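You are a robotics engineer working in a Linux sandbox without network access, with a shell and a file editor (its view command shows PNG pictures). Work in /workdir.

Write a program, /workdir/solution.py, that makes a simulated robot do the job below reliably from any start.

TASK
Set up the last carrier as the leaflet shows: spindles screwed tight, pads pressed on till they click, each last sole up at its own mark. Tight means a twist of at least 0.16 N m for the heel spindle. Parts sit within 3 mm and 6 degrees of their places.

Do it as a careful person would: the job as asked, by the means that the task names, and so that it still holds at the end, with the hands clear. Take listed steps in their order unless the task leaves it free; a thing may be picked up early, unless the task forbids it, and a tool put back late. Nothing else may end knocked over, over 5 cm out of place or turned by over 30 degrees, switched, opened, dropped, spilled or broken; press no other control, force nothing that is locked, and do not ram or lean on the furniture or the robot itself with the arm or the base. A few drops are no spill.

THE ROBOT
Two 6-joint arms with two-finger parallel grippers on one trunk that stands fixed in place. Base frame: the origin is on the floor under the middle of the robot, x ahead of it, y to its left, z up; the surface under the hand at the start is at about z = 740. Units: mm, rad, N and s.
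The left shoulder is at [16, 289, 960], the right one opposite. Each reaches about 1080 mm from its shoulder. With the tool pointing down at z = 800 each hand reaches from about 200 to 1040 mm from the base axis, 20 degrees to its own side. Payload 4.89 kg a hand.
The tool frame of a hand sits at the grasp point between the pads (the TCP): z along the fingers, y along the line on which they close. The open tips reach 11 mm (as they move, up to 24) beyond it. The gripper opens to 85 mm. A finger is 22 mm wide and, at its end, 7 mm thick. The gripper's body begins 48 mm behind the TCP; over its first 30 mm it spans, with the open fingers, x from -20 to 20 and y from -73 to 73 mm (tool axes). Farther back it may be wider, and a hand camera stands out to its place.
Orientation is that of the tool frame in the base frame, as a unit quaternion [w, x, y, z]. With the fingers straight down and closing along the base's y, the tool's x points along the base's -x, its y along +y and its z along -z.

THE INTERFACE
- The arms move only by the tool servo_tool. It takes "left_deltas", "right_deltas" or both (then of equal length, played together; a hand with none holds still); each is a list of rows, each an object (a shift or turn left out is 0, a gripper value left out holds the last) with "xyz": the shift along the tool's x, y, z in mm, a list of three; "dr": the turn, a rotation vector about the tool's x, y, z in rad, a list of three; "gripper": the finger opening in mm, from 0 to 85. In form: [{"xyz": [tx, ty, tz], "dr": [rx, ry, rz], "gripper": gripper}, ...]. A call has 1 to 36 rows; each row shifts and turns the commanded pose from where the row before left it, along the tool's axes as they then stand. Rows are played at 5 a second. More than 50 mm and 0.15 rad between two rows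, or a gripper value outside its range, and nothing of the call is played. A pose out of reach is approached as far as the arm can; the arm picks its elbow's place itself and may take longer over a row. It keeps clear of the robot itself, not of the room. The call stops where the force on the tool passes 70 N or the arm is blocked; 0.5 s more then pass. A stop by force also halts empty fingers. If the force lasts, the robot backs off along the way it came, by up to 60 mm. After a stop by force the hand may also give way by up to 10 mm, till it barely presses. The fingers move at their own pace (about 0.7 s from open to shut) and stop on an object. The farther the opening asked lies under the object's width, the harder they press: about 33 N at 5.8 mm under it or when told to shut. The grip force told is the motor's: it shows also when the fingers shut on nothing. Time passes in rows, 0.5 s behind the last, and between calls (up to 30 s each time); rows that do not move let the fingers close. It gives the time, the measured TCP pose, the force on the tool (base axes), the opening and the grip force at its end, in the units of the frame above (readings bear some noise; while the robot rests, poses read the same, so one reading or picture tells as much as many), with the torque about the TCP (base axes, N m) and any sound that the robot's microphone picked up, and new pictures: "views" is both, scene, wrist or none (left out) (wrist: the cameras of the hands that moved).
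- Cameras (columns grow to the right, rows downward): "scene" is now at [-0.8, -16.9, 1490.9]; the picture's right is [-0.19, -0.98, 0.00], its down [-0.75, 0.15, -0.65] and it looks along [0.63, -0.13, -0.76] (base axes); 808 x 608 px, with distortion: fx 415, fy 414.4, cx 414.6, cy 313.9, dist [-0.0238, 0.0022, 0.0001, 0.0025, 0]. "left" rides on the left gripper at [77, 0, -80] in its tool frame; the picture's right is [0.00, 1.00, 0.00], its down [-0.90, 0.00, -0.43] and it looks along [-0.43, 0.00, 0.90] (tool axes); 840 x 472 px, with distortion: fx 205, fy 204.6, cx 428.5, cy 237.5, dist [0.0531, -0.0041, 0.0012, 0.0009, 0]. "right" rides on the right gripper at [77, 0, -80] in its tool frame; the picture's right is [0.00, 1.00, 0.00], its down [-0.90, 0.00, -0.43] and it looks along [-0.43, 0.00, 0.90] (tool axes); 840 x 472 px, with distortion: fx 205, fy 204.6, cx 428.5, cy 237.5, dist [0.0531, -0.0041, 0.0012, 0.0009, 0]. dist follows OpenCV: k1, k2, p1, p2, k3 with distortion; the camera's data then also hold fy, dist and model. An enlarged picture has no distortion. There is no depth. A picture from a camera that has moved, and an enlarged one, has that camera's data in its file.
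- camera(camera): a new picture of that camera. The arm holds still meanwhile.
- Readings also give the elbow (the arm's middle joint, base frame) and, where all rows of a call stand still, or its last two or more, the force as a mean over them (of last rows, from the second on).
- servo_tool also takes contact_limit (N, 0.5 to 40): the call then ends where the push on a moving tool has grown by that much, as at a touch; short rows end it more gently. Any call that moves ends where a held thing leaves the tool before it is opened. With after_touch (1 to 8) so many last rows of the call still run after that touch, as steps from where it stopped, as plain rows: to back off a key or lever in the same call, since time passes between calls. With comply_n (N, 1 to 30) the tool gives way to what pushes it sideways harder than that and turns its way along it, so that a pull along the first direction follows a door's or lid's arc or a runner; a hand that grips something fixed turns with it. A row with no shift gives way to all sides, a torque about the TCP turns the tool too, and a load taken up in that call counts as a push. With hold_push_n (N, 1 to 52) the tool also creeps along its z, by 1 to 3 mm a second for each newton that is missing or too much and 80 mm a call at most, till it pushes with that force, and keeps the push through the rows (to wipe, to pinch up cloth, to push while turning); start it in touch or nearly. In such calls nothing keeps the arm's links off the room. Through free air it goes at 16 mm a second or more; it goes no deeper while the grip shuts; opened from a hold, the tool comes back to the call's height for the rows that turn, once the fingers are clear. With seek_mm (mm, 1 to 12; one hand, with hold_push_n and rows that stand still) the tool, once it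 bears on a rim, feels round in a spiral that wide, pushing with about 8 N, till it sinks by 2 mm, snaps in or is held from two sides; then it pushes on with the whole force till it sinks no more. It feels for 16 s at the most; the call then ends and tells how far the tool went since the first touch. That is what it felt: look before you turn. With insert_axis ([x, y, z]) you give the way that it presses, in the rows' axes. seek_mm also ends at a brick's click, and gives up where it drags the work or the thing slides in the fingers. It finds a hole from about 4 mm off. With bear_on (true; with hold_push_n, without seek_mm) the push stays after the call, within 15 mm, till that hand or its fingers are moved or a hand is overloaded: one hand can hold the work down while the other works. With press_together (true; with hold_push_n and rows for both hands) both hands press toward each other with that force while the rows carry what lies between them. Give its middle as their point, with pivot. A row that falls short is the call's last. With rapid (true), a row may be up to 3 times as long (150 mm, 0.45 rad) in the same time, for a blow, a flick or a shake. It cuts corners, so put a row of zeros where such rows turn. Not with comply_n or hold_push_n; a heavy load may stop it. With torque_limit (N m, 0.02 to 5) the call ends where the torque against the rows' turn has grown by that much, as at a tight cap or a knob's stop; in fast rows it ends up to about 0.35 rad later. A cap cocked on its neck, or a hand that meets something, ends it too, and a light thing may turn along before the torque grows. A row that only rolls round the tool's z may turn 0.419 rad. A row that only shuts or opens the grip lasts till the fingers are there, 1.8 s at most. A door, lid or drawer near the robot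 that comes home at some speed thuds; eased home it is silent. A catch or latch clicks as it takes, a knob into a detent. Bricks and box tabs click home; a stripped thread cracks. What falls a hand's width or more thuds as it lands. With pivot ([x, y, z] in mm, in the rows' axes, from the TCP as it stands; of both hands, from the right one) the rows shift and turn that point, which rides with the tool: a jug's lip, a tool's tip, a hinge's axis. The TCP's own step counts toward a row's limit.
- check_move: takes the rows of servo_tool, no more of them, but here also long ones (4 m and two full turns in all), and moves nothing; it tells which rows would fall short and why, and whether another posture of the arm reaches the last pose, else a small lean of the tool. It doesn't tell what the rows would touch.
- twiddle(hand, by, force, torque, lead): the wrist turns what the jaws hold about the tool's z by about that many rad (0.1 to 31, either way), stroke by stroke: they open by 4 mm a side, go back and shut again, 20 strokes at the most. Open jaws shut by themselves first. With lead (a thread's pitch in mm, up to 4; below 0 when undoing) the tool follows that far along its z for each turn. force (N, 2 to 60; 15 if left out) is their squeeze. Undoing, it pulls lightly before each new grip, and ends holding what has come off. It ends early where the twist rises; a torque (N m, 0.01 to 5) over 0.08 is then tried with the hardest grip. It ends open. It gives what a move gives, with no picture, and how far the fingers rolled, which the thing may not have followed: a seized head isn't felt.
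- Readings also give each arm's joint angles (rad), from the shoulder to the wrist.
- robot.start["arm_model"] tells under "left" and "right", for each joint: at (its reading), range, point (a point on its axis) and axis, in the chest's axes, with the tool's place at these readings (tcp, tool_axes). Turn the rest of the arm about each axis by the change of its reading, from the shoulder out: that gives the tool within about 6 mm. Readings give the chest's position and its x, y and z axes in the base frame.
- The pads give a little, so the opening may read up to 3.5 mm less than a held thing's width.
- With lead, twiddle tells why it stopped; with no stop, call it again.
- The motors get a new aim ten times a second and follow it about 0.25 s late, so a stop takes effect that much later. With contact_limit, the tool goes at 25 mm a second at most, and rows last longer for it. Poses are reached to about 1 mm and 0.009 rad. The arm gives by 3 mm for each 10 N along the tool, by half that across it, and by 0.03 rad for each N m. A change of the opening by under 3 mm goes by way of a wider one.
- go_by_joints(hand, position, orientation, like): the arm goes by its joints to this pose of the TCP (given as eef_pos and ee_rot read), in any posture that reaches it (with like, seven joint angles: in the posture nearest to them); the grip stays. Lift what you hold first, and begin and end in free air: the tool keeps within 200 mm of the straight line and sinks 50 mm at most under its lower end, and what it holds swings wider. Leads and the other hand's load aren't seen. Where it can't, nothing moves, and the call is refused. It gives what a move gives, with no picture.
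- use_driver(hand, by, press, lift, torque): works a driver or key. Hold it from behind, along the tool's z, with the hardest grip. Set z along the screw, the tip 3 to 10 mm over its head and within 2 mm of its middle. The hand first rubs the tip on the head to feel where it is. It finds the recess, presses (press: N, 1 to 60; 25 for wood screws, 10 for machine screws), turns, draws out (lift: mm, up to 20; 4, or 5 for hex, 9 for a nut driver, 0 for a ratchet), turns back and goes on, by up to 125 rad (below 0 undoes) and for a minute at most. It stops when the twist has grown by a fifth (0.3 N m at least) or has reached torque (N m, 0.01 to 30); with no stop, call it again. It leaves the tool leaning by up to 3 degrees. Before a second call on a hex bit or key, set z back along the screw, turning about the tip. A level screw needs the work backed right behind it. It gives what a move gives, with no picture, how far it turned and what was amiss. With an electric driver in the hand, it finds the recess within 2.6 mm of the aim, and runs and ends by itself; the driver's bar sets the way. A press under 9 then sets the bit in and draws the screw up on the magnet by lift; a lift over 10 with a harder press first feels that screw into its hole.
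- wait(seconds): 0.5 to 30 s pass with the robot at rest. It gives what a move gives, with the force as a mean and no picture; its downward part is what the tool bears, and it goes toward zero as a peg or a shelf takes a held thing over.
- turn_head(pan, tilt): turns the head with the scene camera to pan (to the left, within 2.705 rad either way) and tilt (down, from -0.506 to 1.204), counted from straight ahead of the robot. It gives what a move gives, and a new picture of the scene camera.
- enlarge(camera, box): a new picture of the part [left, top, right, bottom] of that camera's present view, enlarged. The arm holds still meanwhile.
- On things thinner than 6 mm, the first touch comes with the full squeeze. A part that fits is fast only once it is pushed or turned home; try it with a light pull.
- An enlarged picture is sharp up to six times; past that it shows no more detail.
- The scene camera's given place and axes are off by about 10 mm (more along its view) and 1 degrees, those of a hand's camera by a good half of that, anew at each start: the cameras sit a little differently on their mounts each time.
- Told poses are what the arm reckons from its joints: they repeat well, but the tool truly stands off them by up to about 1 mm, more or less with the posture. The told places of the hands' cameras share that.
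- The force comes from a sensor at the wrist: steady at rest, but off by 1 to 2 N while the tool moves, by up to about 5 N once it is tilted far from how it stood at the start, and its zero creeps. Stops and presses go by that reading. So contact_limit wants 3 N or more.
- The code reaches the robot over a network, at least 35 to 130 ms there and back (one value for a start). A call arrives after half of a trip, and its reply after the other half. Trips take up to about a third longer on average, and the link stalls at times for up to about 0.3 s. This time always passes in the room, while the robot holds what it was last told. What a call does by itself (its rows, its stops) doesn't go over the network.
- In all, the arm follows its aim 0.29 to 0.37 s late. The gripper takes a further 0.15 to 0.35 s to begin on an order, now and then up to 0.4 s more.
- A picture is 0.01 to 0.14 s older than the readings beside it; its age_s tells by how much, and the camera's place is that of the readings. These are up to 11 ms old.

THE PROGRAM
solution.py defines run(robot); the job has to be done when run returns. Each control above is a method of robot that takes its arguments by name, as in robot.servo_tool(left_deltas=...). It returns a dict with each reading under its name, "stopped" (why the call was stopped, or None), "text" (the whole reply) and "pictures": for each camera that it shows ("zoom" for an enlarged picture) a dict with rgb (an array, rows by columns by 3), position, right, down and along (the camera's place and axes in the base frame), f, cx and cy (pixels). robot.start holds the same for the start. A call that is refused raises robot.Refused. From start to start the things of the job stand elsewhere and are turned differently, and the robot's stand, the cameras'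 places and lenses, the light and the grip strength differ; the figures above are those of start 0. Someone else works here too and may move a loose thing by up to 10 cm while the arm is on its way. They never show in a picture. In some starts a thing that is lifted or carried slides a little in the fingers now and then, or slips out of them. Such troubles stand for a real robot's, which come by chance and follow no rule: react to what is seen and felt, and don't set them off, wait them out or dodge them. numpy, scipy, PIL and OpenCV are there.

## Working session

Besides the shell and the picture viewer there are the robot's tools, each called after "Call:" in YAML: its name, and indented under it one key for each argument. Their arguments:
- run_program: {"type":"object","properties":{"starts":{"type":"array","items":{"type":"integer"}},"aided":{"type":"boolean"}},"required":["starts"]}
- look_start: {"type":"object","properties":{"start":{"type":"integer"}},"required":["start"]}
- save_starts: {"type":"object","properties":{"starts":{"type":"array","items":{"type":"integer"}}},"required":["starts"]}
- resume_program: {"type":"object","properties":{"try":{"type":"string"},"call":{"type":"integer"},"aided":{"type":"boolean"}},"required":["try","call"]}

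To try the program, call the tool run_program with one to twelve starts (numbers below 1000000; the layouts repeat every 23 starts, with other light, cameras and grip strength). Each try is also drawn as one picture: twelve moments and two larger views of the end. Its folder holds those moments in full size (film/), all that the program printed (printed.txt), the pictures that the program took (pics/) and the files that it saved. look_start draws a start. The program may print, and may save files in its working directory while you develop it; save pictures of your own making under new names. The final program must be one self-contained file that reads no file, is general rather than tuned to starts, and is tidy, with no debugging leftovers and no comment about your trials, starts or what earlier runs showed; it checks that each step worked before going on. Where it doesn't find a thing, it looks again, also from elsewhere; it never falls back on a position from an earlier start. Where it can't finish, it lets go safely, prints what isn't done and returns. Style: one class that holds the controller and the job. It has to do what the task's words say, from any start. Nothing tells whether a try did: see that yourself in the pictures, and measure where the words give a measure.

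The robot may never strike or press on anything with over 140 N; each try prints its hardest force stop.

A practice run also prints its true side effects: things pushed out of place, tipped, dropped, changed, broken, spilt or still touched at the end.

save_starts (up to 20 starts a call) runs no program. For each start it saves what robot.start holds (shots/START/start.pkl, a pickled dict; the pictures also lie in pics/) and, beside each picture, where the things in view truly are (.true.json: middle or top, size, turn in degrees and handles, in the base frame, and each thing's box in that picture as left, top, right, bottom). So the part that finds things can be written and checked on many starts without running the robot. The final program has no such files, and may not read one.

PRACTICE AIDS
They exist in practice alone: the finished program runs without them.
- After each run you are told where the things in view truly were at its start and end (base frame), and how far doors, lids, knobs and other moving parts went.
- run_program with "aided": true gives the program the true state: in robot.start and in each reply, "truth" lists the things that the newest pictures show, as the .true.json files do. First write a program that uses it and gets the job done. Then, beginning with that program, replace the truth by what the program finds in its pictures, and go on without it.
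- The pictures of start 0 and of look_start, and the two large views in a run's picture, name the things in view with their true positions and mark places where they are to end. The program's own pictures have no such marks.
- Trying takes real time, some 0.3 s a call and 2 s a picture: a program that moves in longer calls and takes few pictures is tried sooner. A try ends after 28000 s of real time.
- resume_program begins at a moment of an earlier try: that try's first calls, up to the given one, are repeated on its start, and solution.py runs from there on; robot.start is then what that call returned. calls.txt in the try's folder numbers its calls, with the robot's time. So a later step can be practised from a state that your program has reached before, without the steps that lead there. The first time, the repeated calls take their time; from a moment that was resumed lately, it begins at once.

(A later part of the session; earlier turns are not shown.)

Call:
run_program:
  starts: [18,19,20,21,22,37,38,47,51,31]
  aided: false

```text
start 18: the program ran to its end; ended at 1594 s after 821 calls; force stops 0; side effects: none; picture: runs/035_start18/film.png
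truly, at the start (base frame, mm): carrier plate middle [700.0, -71.0, 763.0], turned -135.0 degrees; toe post middle [387.0, -126.0, 799.0], turned -135.0 degrees; left-foot yellow last middle [901.0, 124.0, 779.0], turned -53.0 degrees; toe post middle [345.0, -168.0, 799.0], turned -135.0 degrees; right-foot yellow last middle [413.0, -364.0, 779.0], turned -37.0 degrees; toe post middle [302.0, -211.0, 799.0], turned -135.0 degrees; left-foot blue last middle [993.0, 216.0, 779.0], turned -53.0 degrees; toe post middle [260.0, -253.0, 799.0], turned -135.0 degrees; right-foot blue last middle [505.0, -272.0, 779.0], turned -37.0 degrees; lot tag middle [571.0, 58.0, 774.0], turned -135.0 degrees; heel spindle middle [882.0, 369.0, 800.0], turned -135.0 degrees; toe pad middle [678.0, 225.0, 754.0], turned -7.0 degrees; heel spindle middle [839.0, 327.0, 800.0], turned -135.0 degrees; toe pad middle [636.0, 160.0, 757.0], turned 47.0 degrees; heel spindle middle [797.0, 284.0, 800.0], turned -135.0 degrees; toe pad middle [500.0, 6.0, 757.0], turned -47.0 degrees
truly, at the end (base frame, mm): carrier plate middle [700.0, -71.0, 763.0], turned -135.0 degrees; toe post middle [645.0, -236.0, 791.0], turned -135.0 degrees; left-foot yellow last middle [821.0, 29.0, 840.0], turned -45.0 degrees; toe post middle [792.0, -89.0, 791.0], turned 135.0 degrees; right-foot yellow last middle [746.0, -46.0, 840.0], turned -45.0 degrees; toe post middle [718.0, -164.0, 791.0], turned -105.0 degrees; left-foot blue last middle [676.0, -120.0, 840.0], turned -45.0 degrees; toe post middle [865.0, -16.0, 791.0], turned -90.0 degrees; right-foot blue last middle [602.0, -195.0, 840.0], turned -46.0 degrees; lot tag middle [630.0, 0.0, 788.0], turned -135.0 degrees; heel spindle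 middle [552.0, -144.0, 792.0], turned -173.0 degrees; toe pad middle [645.0, -236.0, 832.0], turned -146.0 degrees; heel spindle middle [699.0, 3.0, 792.0], turned -54.0 degrees; toe pad middle [792.0, -89.0, 832.0], turned 152.0 degrees; heel spindle middle [626.0, -70.0, 792.0], turned -143.0 degrees; toe pad middle [718.0, -164.0, 832.0], turned -47.0 degrees
The carrier is set up.
clock 1594 wall 2128

start 19: the program ran to its end; ended at 1642 s after 837 calls; force stops 0; side effects: none; picture: runs/035_start19/film.png
truly, at the start (base frame, mm): carrier plate middle [797.0, -33.0, 763.0], turned -135.0 degrees; toe post middle [484.0, -88.0, 799.0], turned -135.0 degrees; left-foot yellow last middle [998.0, 162.0, 779.0], turned -53.0 degrees; toe post middle [441.0, -130.0, 799.0], turned -135.0 degrees; right-foot yellow last middle [509.0, -326.0, 779.0], turned -37.0 degrees; toe post middle [399.0, -173.0, 799.0], turned -135.0 degrees; left-foot blue last middle [1090.0, 254.0, 779.0], turned -53.0 degrees; toe post middle [356.0, -215.0, 799.0], turned -135.0 degrees; right-foot blue last middle [602.0, -234.0, 779.0], turned -37.0 degrees; lot tag middle [668.0, 96.0, 774.0], turned -135.0 degrees; heel spindle middle [979.0, 407.0, 800.0], turned -135.0 degrees; toe pad middle [781.0, 256.0, 757.0], turned -110.0 degrees; heel spindle middle [936.0, 365.0, 800.0], turned -135.0 degrees; toe pad middle [786.0, 155.0, 757.0], turned -70.0 degrees; heel spindle middle [894.0, 322.0, 800.0], turned -135.0 degrees; toe pad middle [636.0, 11.0, 757.0], turned -162.0 degrees
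truly, at the end (base frame, mm): carrier plate middle [796.0, -33.0, 763.0], turned -135.0 degrees; toe post middle [889.0, -52.0, 791.0], turned -150.0 degrees; left-foot yellow last middle [918.0, 67.0, 840.0], turned -45.0 degrees; toe post middle [815.0, -126.0, 791.0], turned -151.0 degrees; right-foot yellow last middle [844.0, -7.0, 840.0], turned -45.0 degrees; toe post middle [742.0, -199.0, 791.0], turned -150.0 degrees; left-foot blue last middle [774.0, -82.0, 840.0], turned -45.0 degrees; right-foot blue last middle [699.0, -157.0, 840.0], turned -44.0 degrees; lot tag middle [726.0, 37.0, 788.0], turned -135.0 degrees; heel spindle middle [649.0, -106.0, 792.0], turned -53.0 degrees; toe pad middle [742.0, -199.0, 832.0], turned -140.0 degrees; heel spindle middle [796.0, 41.0, 792.0], turned -112.0 degrees; toe pad middle [963.0, 22.0, 832.0], turned -69.0 degrees; heel spindle middle [722.0, -33.0, 792.0], turned -157.0 degrees; toe pad middle [889.0, -52.0, 832.0], turned -162.0 degrees; heel spindle middle [869.0, 114.0, 792.0], turned -172.0 degrees
The carrier is set up.
clock 1642 wall 2252

start 20: the program ran to its end; ended at 1673 s after 835 calls; force stops 0; side effects: none; picture: runs/035_start20/film.png
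truly, at the start (base frame, mm): carrier plate middle [797.0, -33.0, 763.0], turned -135.0 degrees; toe post middle [484.0, -88.0, 799.0], turned -135.0 degrees; left-foot yellow last middle [998.0, 162.0, 779.0], turned -53.0 degrees; toe post middle [441.0, -130.0, 799.0], turned -135.0 degrees; right-foot yellow last middle [509.0, -326.0, 779.0], turned -37.0 degrees; toe post middle [399.0, -173.0, 799.0], turned -135.0 degrees; left-foot blue last middle [1090.0, 254.0, 779.0], turned -53.0 degrees; toe post middle [356.0, -215.0, 799.0], turned -135.0 degrees; right-foot blue last middle [602.0, -234.0, 779.0], turned -37.0 degrees; lot tag middle [668.0, 96.0, 774.0], turned -135.0 degrees; heel spindle middle [979.0, 407.0, 800.0], turned -135.0 degrees; toe pad middle [795.0, 223.0, 757.0], turned -135.0 degrees; heel spindle middle [936.0, 365.0, 800.0], turned -135.0 degrees; toe pad middle [725.0, 186.0, 757.0], turned -40.0 degrees; heel spindle middle [894.0, 322.0, 800.0], turned -135.0 degrees; toe pad middle [580.0, -24.0, 757.0], turned 110.0 degrees
truly, at the end (base frame, mm): carrier plate middle [795.0, -32.0, 763.0], turned -135.0 degrees; toe post middle [888.0, -51.0, 791.0], turned -150.0 degrees; left-foot yellow last middle [916.0, 67.0, 840.0], turned -45.0 degrees; toe post middle [815.0, -125.0, 791.0], turned -150.0 degrees; right-foot yellow last middle [843.0, -7.0, 840.0], turned -45.0 degrees; toe post middle [741.0, -198.0, 791.0], turned -150.0 degrees; left-foot blue last middle [772.0, -82.0, 840.0], turned -45.0 degrees; right-foot blue last middle [698.0, -157.0, 840.0], turned -45.0 degrees; lot tag middle [726.0, 37.0, 788.0], turned -135.0 degrees; heel spindle middle [648.0, -106.0, 792.0], turned -158.0 degrees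; toe pad middle [961.0, 23.0, 832.0], turned -135.0 degrees; heel spindle middle [721.0, -32.0, 792.0], turned 139.0 degrees; toe pad middle [741.0, -198.0, 832.0], turned -73.0 degrees; heel spindle middle [868.0, 115.0, 792.0], turned -102.0 degrees; toe pad middle [888.0, -51.0, 832.0], turned 95.0 degrees; heel spindle middle [795.0, 41.0, 792.0], turned -147.0 degrees
The carrier is set up.
clock 1673 wall 2371

start 21: the program ran to its end; ended at 1497 s after 785 calls; force stops 0; side effects: none; picture: runs/035_start21/film.png
truly, at the start (base frame, mm): carrier plate middle [538.0, 536.0, 763.0], turned -89.0 degrees; toe post middle [359.0, 273.0, 799.0], turned -89.0 degrees; left-foot yellow last middle [539.0, 816.0, 779.0], turned -7.0 degrees; toe post middle [360.0, 213.0, 799.0], turned -89.0 degrees; right-foot yellow last middle [548.0, 125.0, 779.0], turned 9.0 degrees; toe post middle [361.0, 153.0, 799.0], turned -89.0 degrees; left-foot blue last middle [537.0, 946.0, 779.0], turned -7.0 degrees; toe post middle [362.0, 93.0, 799.0], turned -89.0 degrees; right-foot blue last middle [546.0, 256.0, 779.0], turned 9.0 degrees; lot tag middle [356.0, 533.0, 774.0], turned -89.0 degrees; heel spindle middle [350.0, 973.0, 800.0], turned -89.0 degrees; toe pad middle [353.0, 713.0, 757.0], turned -89.0 degrees; heel spindle middle [351.0, 913.0, 800.0], turned -89.0 degrees; toe pad middle [391.0, 559.0, 757.0], turned -69.0 degrees; heel spindle middle [352.0, 853.0, 800.0], turned -89.0 degrees; toe pad middle [355.0, 479.0, 757.0], turned -100.0 degrees
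truly, at the end (base frame, mm): carrier plate middle [537.0, 536.0, 763.0], turned -89.0 degrees; toe post middle [617.0, 381.0, 791.0], turned -75.0 degrees; left-foot yellow last middle [551.0, 693.0, 840.0], turned 1.0 degrees; toe post middle [616.0, 485.0, 791.0], turned -59.0 degrees; right-foot yellow last middle [552.0, 588.0, 840.0], turned 1.0 degrees; toe post middle [614.0, 589.0, 791.0], turned -44.0 degrees; left-foot blue last middle [556.0, 485.0, 840.0], turned 1.0 degrees; toe post middle [614.0, 693.0, 791.0], turned -14.0 degrees; right-foot blue last middle [558.0, 380.0, 840.0], turned 1.0 degrees; lot tag middle [438.0, 534.0, 788.0], turned -89.0 degrees; heel spindle middle [483.0, 691.0, 792.0], turned 23.0 degrees; toe pad middle [614.0, 693.0, 832.0], turned -119.0 degrees; heel spindle middle [486.0, 379.0, 792.0], turned 117.0 degrees; toe pad middle [614.0, 589.0, 832.0], turned -85.0 degrees; heel spindle middle [484.0, 587.0, 792.0], turned -131.0 degrees; toe pad middle [617.0, 381.0, 832.0], turned -130.0 degrees
The carrier is set up.
clock 1497 wall 1852

start 22: the program ran to its end; ended at 1695 s after 872 calls; force stops 0; side effects: none; picture: runs/035_start22/film.png
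truly, at the start (base frame, mm): carrier plate middle [834.0, -8.0, 763.0], turned -135.0 degrees; toe post middle [522.0, -65.0, 799.0], turned -135.0 degrees; left-foot yellow last middle [1034.0, 188.0, 779.0], turned -53.0 degrees; toe post middle [479.0, -107.0, 799.0], turned -135.0 degrees; right-foot yellow last middle [549.0, -303.0, 779.0], turned -37.0 degrees; toe post middle [437.0, -150.0, 799.0], turned -135.0 degrees; left-foot blue last middle [1125.0, 281.0, 779.0], turned -52.0 degrees; toe post middle [395.0, -193.0, 799.0], turned -135.0 degrees; right-foot blue last middle [640.0, -210.0, 779.0], turned -37.0 degrees; lot tag middle [704.0, 120.0, 774.0], turned -135.0 degrees; heel spindle middle [1014.0, 433.0, 800.0], turned -135.0 degrees; toe pad middle [850.0, 279.0, 757.0], turned 59.0 degrees; heel spindle middle [971.0, 391.0, 800.0], turned -135.0 degrees; toe pad middle [740.0, 175.0, 757.0], turned -21.0 degrees; heel spindle middle [929.0, 348.0, 800.0], turned -135.0 degrees; toe pad middle [643.0, 61.0, 757.0], turned -130.0 degrees
truly, at the end (base frame, mm): carrier plate middle [833.0, -7.0, 763.0], turned -135.0 degrees; toe post middle [925.0, -25.0, 791.0], turned -148.0 degrees; left-foot yellow last middle [953.0, 93.0, 840.0], turned -45.0 degrees; toe post middle [852.0, -100.0, 791.0], turned -150.0 degrees; right-foot yellow last middle [880.0, 19.0, 840.0], turned -44.0 degrees; toe post middle [779.0, -174.0, 791.0], turned -149.0 degrees; left-foot blue last middle [810.0, -58.0, 840.0], turned -45.0 degrees; toe post middle [998.0, 49.0, 791.0], turned 136.0 degrees; right-foot blue last middle [736.0, -132.0, 840.0], turned -44.0 degrees; lot tag middle [762.0, 62.0, 788.0], turned -135.0 degrees; heel spindle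 middle [686.0, -82.0, 792.0], turned 0.0 degrees; toe pad middle [779.0, -174.0, 832.0], turned 14.0 degrees; heel spindle middle [759.0, -8.0, 792.0], turned 123.0 degrees; toe pad middle [852.0, -100.0, 832.0], turned -36.0 degrees; heel spindle middle [905.0, 140.0, 792.0], turned -38.0 degrees; toe pad middle [998.0, 49.0, 832.0], turned -116.0 degrees
The carrier is set up.
clock 1695 wall 2408

start 37: the program ran to its end; ended at 2512 s after 1339 calls; force stops 0; side effects: none; picture: runs/035_start37/film.png
truly, at the start (base frame, mm): carrier plate middle [536.0, 490.0, 763.0], turned -90.0 degrees; toe post middle [354.0, 230.0, 799.0], turned -90.0 degrees; left-foot yellow last middle [541.0, 770.0, 779.0], turned -8.0 degrees; toe post middle [354.0, 170.0, 799.0], turned -90.0 degrees; right-foot yellow last middle [541.0, 80.0, 779.0], turned 8.0 degrees; toe post middle [354.0, 110.0, 799.0], turned -90.0 degrees; left-foot blue last middle [541.0, 900.0, 779.0], turned -8.0 degrees; toe post middle [354.0, 50.0, 799.0], turned -90.0 degrees; right-foot blue last middle [541.0, 210.0, 779.0], turned 8.0 degrees; lot tag middle [354.0, 490.0, 774.0], turned -90.0 degrees; heel spindle middle [354.0, 930.0, 800.0], turned -90.0 degrees; toe pad middle [382.0, 704.0, 757.0], turned -101.0 degrees; heel spindle middle [354.0, 870.0, 800.0], turned -90.0 degrees; toe pad middle [329.0, 614.0, 757.0], turned 140.0 degrees; heel spindle middle [354.0, 810.0, 800.0], turned -90.0 degrees; toe pad middle [391.0, 341.0, 757.0], turned 170.0 degrees
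truly, at the end (base frame, mm): carrier plate middle [536.0, 489.0, 763.0], turned -90.0 degrees; toe post middle [614.0, 333.0, 791.0], turned -76.0 degrees; left-foot yellow last middle [551.0, 646.0, 840.0], turned 0.0 degrees; toe post middle [614.0, 437.0, 791.0], turned -60.0 degrees; right-foot yellow last middle [551.0, 541.0, 840.0], turned 0.0 degrees; toe post middle [613.0, 541.0, 791.0], turned -25.0 degrees; left-foot blue last middle [555.0, 437.0, 840.0], turned 0.0 degrees; toe post middle [613.0, 645.0, 791.0], turned -30.0 degrees; right-foot blue last middle [555.0, 332.0, 840.0], turned 0.0 degrees; lot tag middle [437.0, 488.0, 788.0], turned -90.0 degrees; heel spindle middle [483.0, 645.0, 792.0], turned 171.0 degrees; toe pad middle [613.0, 645.0, 832.0], turned -131.0 degrees; heel spindle middle [483.0, 333.0, 792.0], turned -3.0 degrees; toe pad middle [614.0, 437.0, 832.0], turned 95.0 degrees; heel spindle middle [483.0, 541.0, 792.0], turned -135.0 degrees; toe pad middle [613.0, 541.0, 832.0], turned -175.0 degrees
[step 14 call 632: the last does not stay put in the fingers]
[step 14 call 693: the last does not stay put in the fingers]
[step 14 call 723: the last does not go on its spindle]
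[step 14 call 801: the last does not go on its spindle]
[step 17 call 1071: the last does not go on its spindle]
[step 17 call 1113: the last does not go on its spindle]
[step 17 call 1124: the last is not seen in the hand]
[step 17 call 1223: the last does not go on its spindle]
[step 17 call 1265: the last does not go on its spindle]
The carrier is set up.
clock 2512 wall 3677

start 38: the program ran to its end; ended at 1507 s after 815 calls; force stops 0; side effects: none; picture: runs/035_start38/film.png
truly, at the start (base frame, mm): carrier plate middle [536.0, 540.0, 763.0], turned -90.0 degrees; toe post middle [354.0, 280.0, 799.0], turned -90.0 degrees; left-foot yellow last middle [541.0, 820.0, 779.0], turned -8.0 degrees; toe post middle [354.0, 220.0, 799.0], turned -90.0 degrees; right-foot yellow last middle [541.0, 130.0, 779.0], turned 8.0 degrees; toe post middle [354.0, 160.0, 799.0], turned -90.0 degrees; left-foot blue last middle [541.0, 950.0, 779.0], turned -8.0 degrees; toe post middle [354.0, 100.0, 799.0], turned -90.0 degrees; right-foot blue last middle [541.0, 260.0, 779.0], turned 8.0 degrees; lot tag middle [354.0, 540.0, 774.0], turned -90.0 degrees; heel spindle middle [354.0, 980.0, 800.0], turned -90.0 degrees; toe pad middle [312.0, 720.0, 754.0], turned 103.0 degrees; heel spindle middle [354.0, 920.0, 800.0], turned -90.0 degrees; toe pad middle [312.0, 621.0, 754.0], turned -27.0 degrees; heel spindle middle [354.0, 860.0, 800.0], turned -90.0 degrees; toe pad middle [324.0, 434.0, 757.0], turned 85.0 degrees
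truly, at the end (base frame, mm): carrier plate middle [536.0, 540.0, 763.0], turned -90.0 degrees; toe post middle [613.0, 383.0, 791.0], turned -75.0 degrees; left-foot yellow last middle [552.0, 696.0, 840.0], turned 0.0 degrees; toe post middle [615.0, 489.0, 791.0], turned -60.0 degrees; right-foot yellow last middle [551.0, 593.0, 840.0], turned 1.0 degrees; toe post middle [614.0, 592.0, 791.0], turned -45.0 degrees; left-foot blue last middle [554.0, 489.0, 840.0], turned 0.0 degrees; toe post middle [615.0, 697.0, 791.0], turned -18.0 degrees; right-foot blue last middle [554.0, 385.0, 840.0], turned 1.0 degrees; lot tag middle [438.0, 540.0, 788.0], turned -90.0 degrees; heel spindle middle [483.0, 384.0, 792.0], turned 80.0 degrees; toe pad middle [614.0, 592.0, 832.0], turned 15.0 degrees; heel spindle middle [484.0, 696.0, 792.0], turned 6.0 degrees; toe pad middle [613.0, 383.0, 832.0], turned -144.0 degrees; heel spindle middle [483.0, 488.0, 792.0], turned 121.0 degrees; toe pad middle [615.0, 489.0, 832.0], turned 70.0 degrees
The carrier is set up.
clock 1507 wall 1856

start 47: the program ran to its end; ended at 673 s after 336 calls; force stops 0; side effects: none; picture: runs/035_start47/film.png
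truly, at the start (base frame, mm): carrier plate middle [797.0, -33.0, 763.0], turned -135.0 degrees; toe post middle [484.0, -88.0, 799.0], turned -135.0 degrees; left-foot yellow last middle [998.0, 162.0, 779.0], turned -53.0 degrees; toe post middle [441.0, -130.0, 799.0], turned -135.0 degrees; right-foot yellow last middle [509.0, -326.0, 779.0], turned -37.0 degrees; toe post middle [399.0, -173.0, 799.0], turned -135.0 degrees; left-foot blue last middle [1090.0, 254.0, 779.0], turned -53.0 degrees; toe post middle [356.0, -215.0, 799.0], turned -135.0 degrees; right-foot blue last middle [602.0, -234.0, 779.0], turned -37.0 degrees; lot tag middle [668.0, 96.0, 774.0], turned -135.0 degrees; heel spindle middle [979.0, 407.0, 800.0], turned -135.0 degrees; toe pad middle [810.0, 242.0, 757.0], turned 56.0 degrees; heel spindle middle [936.0, 365.0, 800.0], turned -135.0 degrees; toe pad middle [737.0, 106.0, 757.0], turned -18.0 degrees; heel spindle middle [894.0, 322.0, 800.0], turned -135.0 degrees; toe pad middle [633.0, 51.0, 757.0], turned 104.0 degrees
truly, at the end (base frame, mm): carrier plate middle [784.0, -17.0, 763.0], turned -140.0 degrees; toe post middle [484.0, -88.0, 799.0], turned -135.0 degrees; left-foot yellow last middle [998.0, 162.0, 779.0], turned -53.0 degrees; toe post middle [441.0, -130.0, 799.0], turned -135.0 degrees; right-foot yellow last middle [509.0, -326.0, 779.0], turned -37.0 degrees; toe post middle [399.0, -173.0, 799.0], turned -135.0 degrees; left-foot blue last middle [1089.0, 254.0, 779.0], turned -53.0 degrees; toe post middle [356.0, -215.0, 799.0], turned -135.0 degrees; right-foot blue last middle [601.0, -234.0, 779.0], turned -37.0 degrees; lot tag middle [668.0, 96.0, 774.0], turned -135.0 degrees; heel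 spindle middle [979.0, 407.0, 800.0], turned -135.0 degrees; toe pad middle [810.0, 242.0, 757.0], turned 56.0 degrees; heel spindle middle [711.0, -11.0, 801.0], turned -68.0 degrees; toe pad middle [737.0, 106.0, 757.0], turned -18.0 degrees; heel spindle middle [790.0, 57.0, 792.0], turned -104.0 degrees; toe pad middle [633.0, 52.0, 757.0], turned 104.0 degrees
[step 3 call 227: the spindle does not meet the plate]
[step 3 call 231: the left arm was stopped: stopped in row 3 (left hand): the held thing left the tool; the commanded pose is no]
[step 3 call 251: the left arm was stopped: stopped in row 7 (left hand): the held thing left the tool; the commanded pose is no]
[step 3 call 271: the left arm was stopped: stopped in row 7 (left hand): the held thing left the tool; the commanded pose is no]
[step 3 call 291: the left arm was stopped: stopped in row 7 (left hand): the held thing left the tool; the commanded pose is no]
[step 3 call 311: the left arm was stopped: stopped in row 7 (left hand): the held thing left the tool; the commanded pose is no]
[step 3 call 331: the left arm was stopped: stopped in row 7 (left hand): the held thing left the tool; the commanded pose is no]
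Stopped because the left arm was stopped: stopped in row 7 (left hand): the held thing left the tool; the commanded pose is now the measured one. Not done: heel spindle 3, heel spindle 4, toe post 1, toe post 2, toe post 3, toe post 4, toe pad 1, toe pad 2, toe pad 3, toe pad 4, lot tag, last 1, last 2, last 3, last 4, check at mark 1, check at mark 2, check at mark 3, check at mark 4.
clock 673 wall 1031

start 51: the program ran to its end; ended at 1638 s after 877 calls; force stops 0; side effects: none; picture: runs/035_start51/film.png
truly, at the start (base frame, mm): carrier plate middle [797.0, -104.0, 763.0], turned -135.0 degrees; toe post middle [484.0, -158.0, 799.0], turned -135.0 degrees; left-foot yellow last middle [998.0, 91.0, 779.0], turned -53.0 degrees; toe post middle [441.0, -201.0, 799.0], turned -135.0 degrees; right-foot yellow last middle [509.0, -397.0, 779.0], turned -37.0 degrees; toe post middle [399.0, -243.0, 799.0], turned -135.0 degrees; left-foot blue last middle [1090.0, 183.0, 779.0], turned -53.0 degrees; toe post middle [356.0, -286.0, 799.0], turned -135.0 degrees; right-foot blue last middle [602.0, -305.0, 779.0], turned -37.0 degrees; lot tag middle [668.0, 25.0, 774.0], turned -135.0 degrees; heel spindle middle [979.0, 336.0, 800.0], turned -135.0 degrees; toe pad middle [809.0, 134.0, 757.0], turned -81.0 degrees; heel spindle middle [936.0, 294.0, 800.0], turned -135.0 degrees; toe pad middle [737.0, 96.0, 757.0], turned -97.0 degrees; heel spindle middle [894.0, 252.0, 800.0], turned -135.0 degrees; toe pad middle [557.0, -48.0, 757.0], turned -128.0 degrees
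truly, at the end (base frame, mm): carrier plate middle [796.0, -104.0, 763.0], turned -135.0 degrees; toe post middle [962.0, -49.0, 791.0], turned 60.0 degrees; left-foot yellow last middle [918.0, -3.0, 840.0], turned -45.0 degrees; toe post middle [888.0, -123.0, 791.0], turned -137.0 degrees; right-foot yellow last middle [844.0, -78.0, 840.0], turned -44.0 degrees; toe post middle [814.0, -196.0, 791.0], turned -135.0 degrees; left-foot blue last middle [771.0, -154.0, 840.0], turned -47.0 degrees; toe post middle [741.0, -270.0, 791.0], turned -135.0 degrees; right-foot blue last middle [698.0, -228.0, 840.0], turned -45.0 degrees; lot tag middle [726.0, -33.0, 788.0], turned -135.0 degrees; heel spindle middle [648.0, -177.0, 792.0], turned -157.0 degrees; toe pad middle [741.0, -270.0, 832.0], turned -111.0 degrees; heel spindle middle [795.0, -30.0, 792.0], turned -53.0 degrees; toe pad middle [888.0, -123.0, 832.0], turned -112.0 degrees; heel spindle middle [869.0, 44.0, 792.0], turned -39.0 degrees; toe pad middle [814.0, -196.0, 832.0], turned -142.0 degrees
The carrier is set up.
clock 1638 wall 2381

start 31: the program ran to its end; ended at 1935 s after 996 calls; force stops 0; side effects: none; picture: runs/035_start31/film.png
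truly, at the start (base frame, mm): carrier plate middle [690.0, -68.0, 763.0], turned -135.0 degrees; toe post middle [378.0, -123.0, 799.0], turned -135.0 degrees; left-foot yellow last middle [892.0, 127.0, 779.0], turned -53.0 degrees; toe post middle [335.0, -166.0, 799.0], turned -135.0 degrees; right-foot yellow last middle [403.0, -362.0, 779.0], turned -37.0 degrees; toe post middle [293.0, -208.0, 799.0], turned -135.0 degrees; left-foot blue last middle [984.0, 218.0, 779.0], turned -53.0 degrees; toe post middle [250.0, -250.0, 799.0], turned -135.0 degrees; right-foot blue last middle [496.0, -269.0, 779.0], turned -37.0 degrees; lot tag middle [561.0, 61.0, 774.0], turned -135.0 degrees; heel spindle middle [873.0, 372.0, 800.0], turned -135.0 degrees; toe pad middle [732.0, 182.0, 757.0], turned -141.0 degrees; heel spindle middle [830.0, 329.0, 800.0], turned -135.0 degrees; toe pad middle [612.0, 149.0, 757.0], turned 113.0 degrees; heel spindle middle [788.0, 287.0, 800.0], turned -135.0 degrees; toe pad middle [513.0, -23.0, 757.0], turned -173.0 degrees
truly, at the end (base frame, mm): carrier plate middle [690.0, -68.0, 763.0], turned -135.0 degrees; toe post middle [635.0, -233.0, 791.0], turned -120.0 degrees; left-foot yellow last middle [811.0, 31.0, 840.0], turned -45.0 degrees; toe post middle [708.0, -160.0, 791.0], turned -117.0 degrees; right-foot yellow last middle [738.0, -42.0, 840.0], turned -45.0 degrees; toe post middle [782.0, -87.0, 791.0], turned -105.0 degrees; left-foot blue last middle [667.0, -118.0, 840.0], turned -45.0 degrees; toe post middle [855.0, -13.0, 791.0], turned -104.0 degrees; right-foot blue last middle [593.0, -192.0, 840.0], turned -45.0 degrees; lot tag middle [620.0, 2.0, 788.0], turned -135.0 degrees; heel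 spindle middle [689.0, 6.0, 792.0], turned -147.0 degrees; toe pad middle [782.0, -87.0, 832.0], turned -156.0 degrees; heel spindle middle [763.0, 79.0, 792.0], turned -41.0 degrees; toe pad middle [708.0, -160.0, 832.0], turned 97.0 degrees; heel spindle middle [616.0, -68.0, 792.0], turned -55.0 degrees; toe pad middle [855.0, -13.0, 832.0], turned -157.0 degrees
[step 16 call 677: the last jams on its spindle]
[step 16 call 719: the last does not go on its spindle]
[step 16 call 761: the last does not go on its spindle]
[step 16 call 841: the last does not go on its spindle]
The carrier is set up.
clock 1935 wall 2798
```

```bash
cd /workdir; grep -c leant runs/035_*/log.txt | tr '\n' ' '; echo; ./lg 035_start47 186 256 | cut -c1-230
```

```text
runs/035_start18/log.txt:0 runs/035_start19/log.txt:0 runs/035_start20/log.txt:0 runs/035_start21/log.txt:0 runs/035_start22/log.txt:0 runs/035_start31/log.txt:0 runs/035_start37/log.txt:0 runs/035_start38/log.txt:0 runs/035_start47/log.txt:0 runs/035_start51/log.txt:0 
186 screw_home/tighten l 2 [-51.4 -52.6 31.5] F [0.1 -0.1 -0.9] w 28.1 26.1
187 screw_home/tighten l 2 [-51.3 -52.5 31.5] F [0 -0.6 -0.6] w 28.1 26.5
188 screw_home/tighten l 2 [-51.4 -52.6 31.5] F [1.9 1.8 -0.4] w 28.1 27.0
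189 screw_home/tighten l 2 [-51.4 -52.2 31.7] F [0.4 0.7 -0.6] w 28.1 27.2
190 screw_home/tighten l 2 [-51.4 -52.3 31.7] F [2.8 2.3 -0.7] w 28.1 26.3
191 screw_home/tighten l 2 [-51.4 -52.4 31.7] F [2.2 2.1 -0.4] w 28.1 26.6
192 screw_home/tighten l 2 [-51.4 -52.5 31.7] F [2 1.9 -0.2] w 28.1 26.5
193 screw_home/tighten l 2 [-51.4 -52.4 31.7] F [0.1 1.4 -0.8] w 27.6 26.3
194 screw_home/tighten l 2 [-51.5 -52.6 31.7] F [1.9 2.2 -0.5] w 27.6 27.0
195 screw_home/tighten l 2 [-51.5 -52.8 31.8] F [0 -0.4 -0.4] w 27.6 27.1
196 screw_home/tighten l 2 [-51.4 -52.7 31.8] F [-0.7 0.1 -0.6] w 27.6 27.0
197 screw_home/tighten l 2 [-51.4 -52.7 31.8] F [-0.6 -0.4 -0.4] w 27.6 27.0
198 screw_home/tighten l 2 [-51.4 -52.7 31.8] F [-0.1 -0.2 -0.5] w 27.6 26.5
199 screw_home/tighten l 2 [-51.4 -52.7 31.8] F [0.1 -0.7 -0.8] w 27.2 26.9
200 screw_home/tighten l 2 [-51.4 -52.7 31.7] F [-0.2 0.1 -0.8] w 27.6 26.9
201 tighten/fingers l 2 [-51.4 -52.7 31.8] F [-0.4 -0.2 -1] w 36.9 0.0
202 rise/move l 5 [-51.4 -53.0 103.0] F [-0.7 -0.2 -0.6] w 36.9 0.0
203 look left confirm/view_of
 fit seen_at spindle 0.68 [-51.7 -52.62 0] moved [-0.32 0.33 0] [0 0 0]
SAVED 2 at call 203
205 travel/move l 13 [-380.6 -181.1 119.2] F [-0.7 -0.3 -0.8] w 42.0 0.1
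206 look left approach/view_of
 fit settle spindle 0.76 [-380.36 -182.66 8] moved [-0.56 -0.34 0] [0 0 0]
207 approach/move l 5 [-380.4 -181.9 86.4] F [-0.7 -0.3 -0.2] w 42.0 0.0
208 pick/feel l 10 {7} [-380.4 -183.0 38.2] F [-0.3 -0.1 -0.2] w 42.0 0.0
209 pick/move l 3 [-380.3 -182.8 38.1] F [-0.2 -0.2 -0.2] w 42.0 0.1
210 take/fingers l 2 [-380.4 -182.8 38.2] F [-0.1 0 -0.2] w 28.1 26.6
211 rise/move l 7 [-380.1 -183.0 72.6] F [-0.1 0 -2.2] w 28.1 27.2
213 travel/move l 17 [47.2 -72.0 81.9] F [-0.6 0.7 -2.2] w 28.1 27.1
214 look left set_spindle/line_up
 sight check_hold spindle 0.84 in tool [0.24 -0.09 30.59] moved [-0.02 -0.08 0.51] [0 0 0]
 fit relocate hole 1.00 [52.3 -52.84 0] moved [0.3 -0.34 0] [0 0 0]
215 line_up/move l 3 [52.9 -53.2 81.7] F [-0.3 -0.2 -2.1] w 28.1 26.7
216 line_up/feel l 7 {6} [52.2 -52.3 47.0] F [-0.5 0.2 -2.2] w 28.1 26.3
217 engage/move l 3 [52.5 -52.2 44.5] F [-0.7 0 -1.8] w 28.1 26.8
218 engage/force l 3 [52.5 -52.2 44.6] F [-0.7 -0.1 -1.8] w 28.1 26.8
219 engage/feel l 8 {4} [52.5 -53.0 39.3] F [-0.6 1 -2.7] w 28.1 26.6 TOUCH6 
220 set_spindle/engage l 15 [53.5 -53.0 38.0] F [2.7 -1 2.7] w 28.1 26.8
221 set_spindle/engage l 3 [53.4 -53.1 38.0] F [2.6 1.8 -5.2] w 28.1 27.8
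222 engage/force l 3 [53.4 -53.1 38.0] F [2.7 2 -5] w 28.1 27.1
223 engage/move l 3 [53.5 -53.0 38.0] F [0.1 3.8 -15.4] w 28.1 26.7
224 set_spindle/engage l 15 [52.4 -53.2 39.9] F [-0.9 4.7 -13.1] w 28.1 27.0
225 engage/move l 4 [52.2 -53.7 40.4] F [-0.5 7.7 -19.3] w 28.1 27.1
226 engage/force l 3 [52.2 -53.7 40.4] F [-0.5 7.6 -19.4] w 28.1 26.3
227 engage/feel l 5 {4} [52.3 -53.8 40.5] F [1 5.5 -7.5] w 28.1 26.4
TROUBLE Traceback (most recent call last):
228 free_hands/fingers l 2 [52.3 -53.8 40.5] F [1.2 5.5 -7.2] w 28.1 26.8
229 take_stock/free_hands l 16 {15} [51.6 -56.5 44.7] F [-1.6 -5.9 5.1] w 27.6 27.1 TOUCH4 
231 travel/move l 3 [48.9 -69.7 80.7] F [-1.1 0.7 -15.3] w 15.9 0.1 stopped in row 3 (left hand): the held thing left the tool; the commanded pose is now the measured one
TROUBLE Traceback (most recent call last):
232 free_hands/fingers l 2 [48.9 -69.7 80.6] F [-0.1 0.2 -0.6] w 15.9 0.0
233 free_hands/fingers l 2 [48.9 -69.7 80.6] F [0 0.2 -0.4] w 32.0 0.2
234 take_stock/free_hands l 16 {15} [48.8 -70.2 160.6] F [0.2 -0.5 -1.2] w 32.0 0.0
236 travel/move l 7 [0.3 -72.8 329.7] F [0.1 -0.6 -0.3] w 85.2 0.0
237 look left follow_plate/view_from_above
 fit follow_plate plate 0.24 [-0.52 -2.23 0] moved [-0.52 -2.23 0] [0 0 0.01]
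 fit <genexpr> plate 0.96 [-1.67 -13.96 0] moved [0.33 2.04 0] [0 0 0]
 fit <genexpr> plate 0.96 [-1.66 -13.96 0] moved [-5.66 2.04 0] [0 0 0]
 fit <genexpr> plate 0.96 [-1.67 -13.96 0] moved [0.33 -3.96 0] [0 0 0]
 fit <genexpr> plate 0.96 [-1.66 -13.96 0] moved [-5.66 -3.96 0] [0 0 0]
 fit <genexpr> plate 0.96 [-1.67 -13.96 0] moved [6.33 2.04 0] [0 0 0]
 fit <genexpr> plate 0.65 [-26.85 -12.6 0] moved [-0.85 3.4 0] [0 0 0]
SEARCH spindle [48.88 -69.43 50.6]
239 travel/move l 5 [-41.7 -109.9 247.4] F [-0.9 0.3 -0.5] w 85.2 0.1
240 look left <genexpr>/view_from_above
 fit settle pad 0.97 [-203.28 -184.91 -12] moved [1.58 0.95 0] [0 0 0]
 fit settle pad 0.99 [217.28 -183.48 -12] moved [-0.72 0.77 0] [0 0 0]
 fit settle pad 0.96 [-55.69 -140.02 -12] moved [-0.18 0.53 0] [0 0 0]
 fit settle post 0.91 [259.47 -181.94 8] moved [-1.26 0.59 0] [0 0 0]
 fit settle pad 0.98 [55.83 -174.69 -12] moved [-0.14 0.68 0] [0 0 0]
 fit settle tag 1.00 [-0.21 -180.76 2] moved [1.22 0.83 0] [0 0 0]
242 travel/move l 18 [-40.4 -144.5 211.7] F [-0.1 -0.2 -0.5] w 85.2 0.1
243 look left borne_out/view_from_above
243 BORNE spindle True [48.45 -69.41 44] [47.9 -69.17 44] [0 0 1] 0.78
FOUND [47.9 -69.17 8] [0 0 1]
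245 travel/move l 6 [47.9 -68.5 120.0] F [-0.1 0.6 -0.5] w 42.4 0.0
246 look left approach/view_of
 fit settle spindle 0.75 [47.4 -69.18 8] moved [-0.5 -0.01 0] [0 0 0]
247 approach/move l 5 [47.1 -69.2 86.6] F [-0.7 -0.1 -0.2] w 42.4 0.0
248 pick/feel l 10 {7} [47.5 -69.2 37.5] F [0 -0.3 -0.6] w 42.4 0.1
249 pick/move l 3 [47.5 -69.5 38.0] F [-0.5 0.1 -0.4] w 42.4 0.1
250 take/fingers l 2 [47.6 -68.9 38.1] F [0.3 1.4 -0.5] w 27.6 26.5
251 rise/move l 7 [46.5 -67.9 76.3] F [-0.1 -1.6 -7.8] w 16.4 0.0 stopped in row 7 (left hand): the held thing left the tool; the commanded pose is now the measured one
TROUBLE Traceback (most recent call last):
252 free_hands/fingers l 2 [46.7 -68.0 75.9] F [-0.1 -0.2 -0.5] w 16.4 0.0
253 free_hands/fingers l 2 [46.7 -68.0 75.9] F [-0.2 -0.4 -0.5] w 32.5 0.1
254 take_stock/free_hands l 16 {15} [47.2 -68.7 155.6] F [-0.5 -0.2 -0.4] w 32.5 0.1
256 travel/move l 19 [-2.6 -85.7 329.9] F [0.1 -0.3 -0.7] w 85.2 0.1
```

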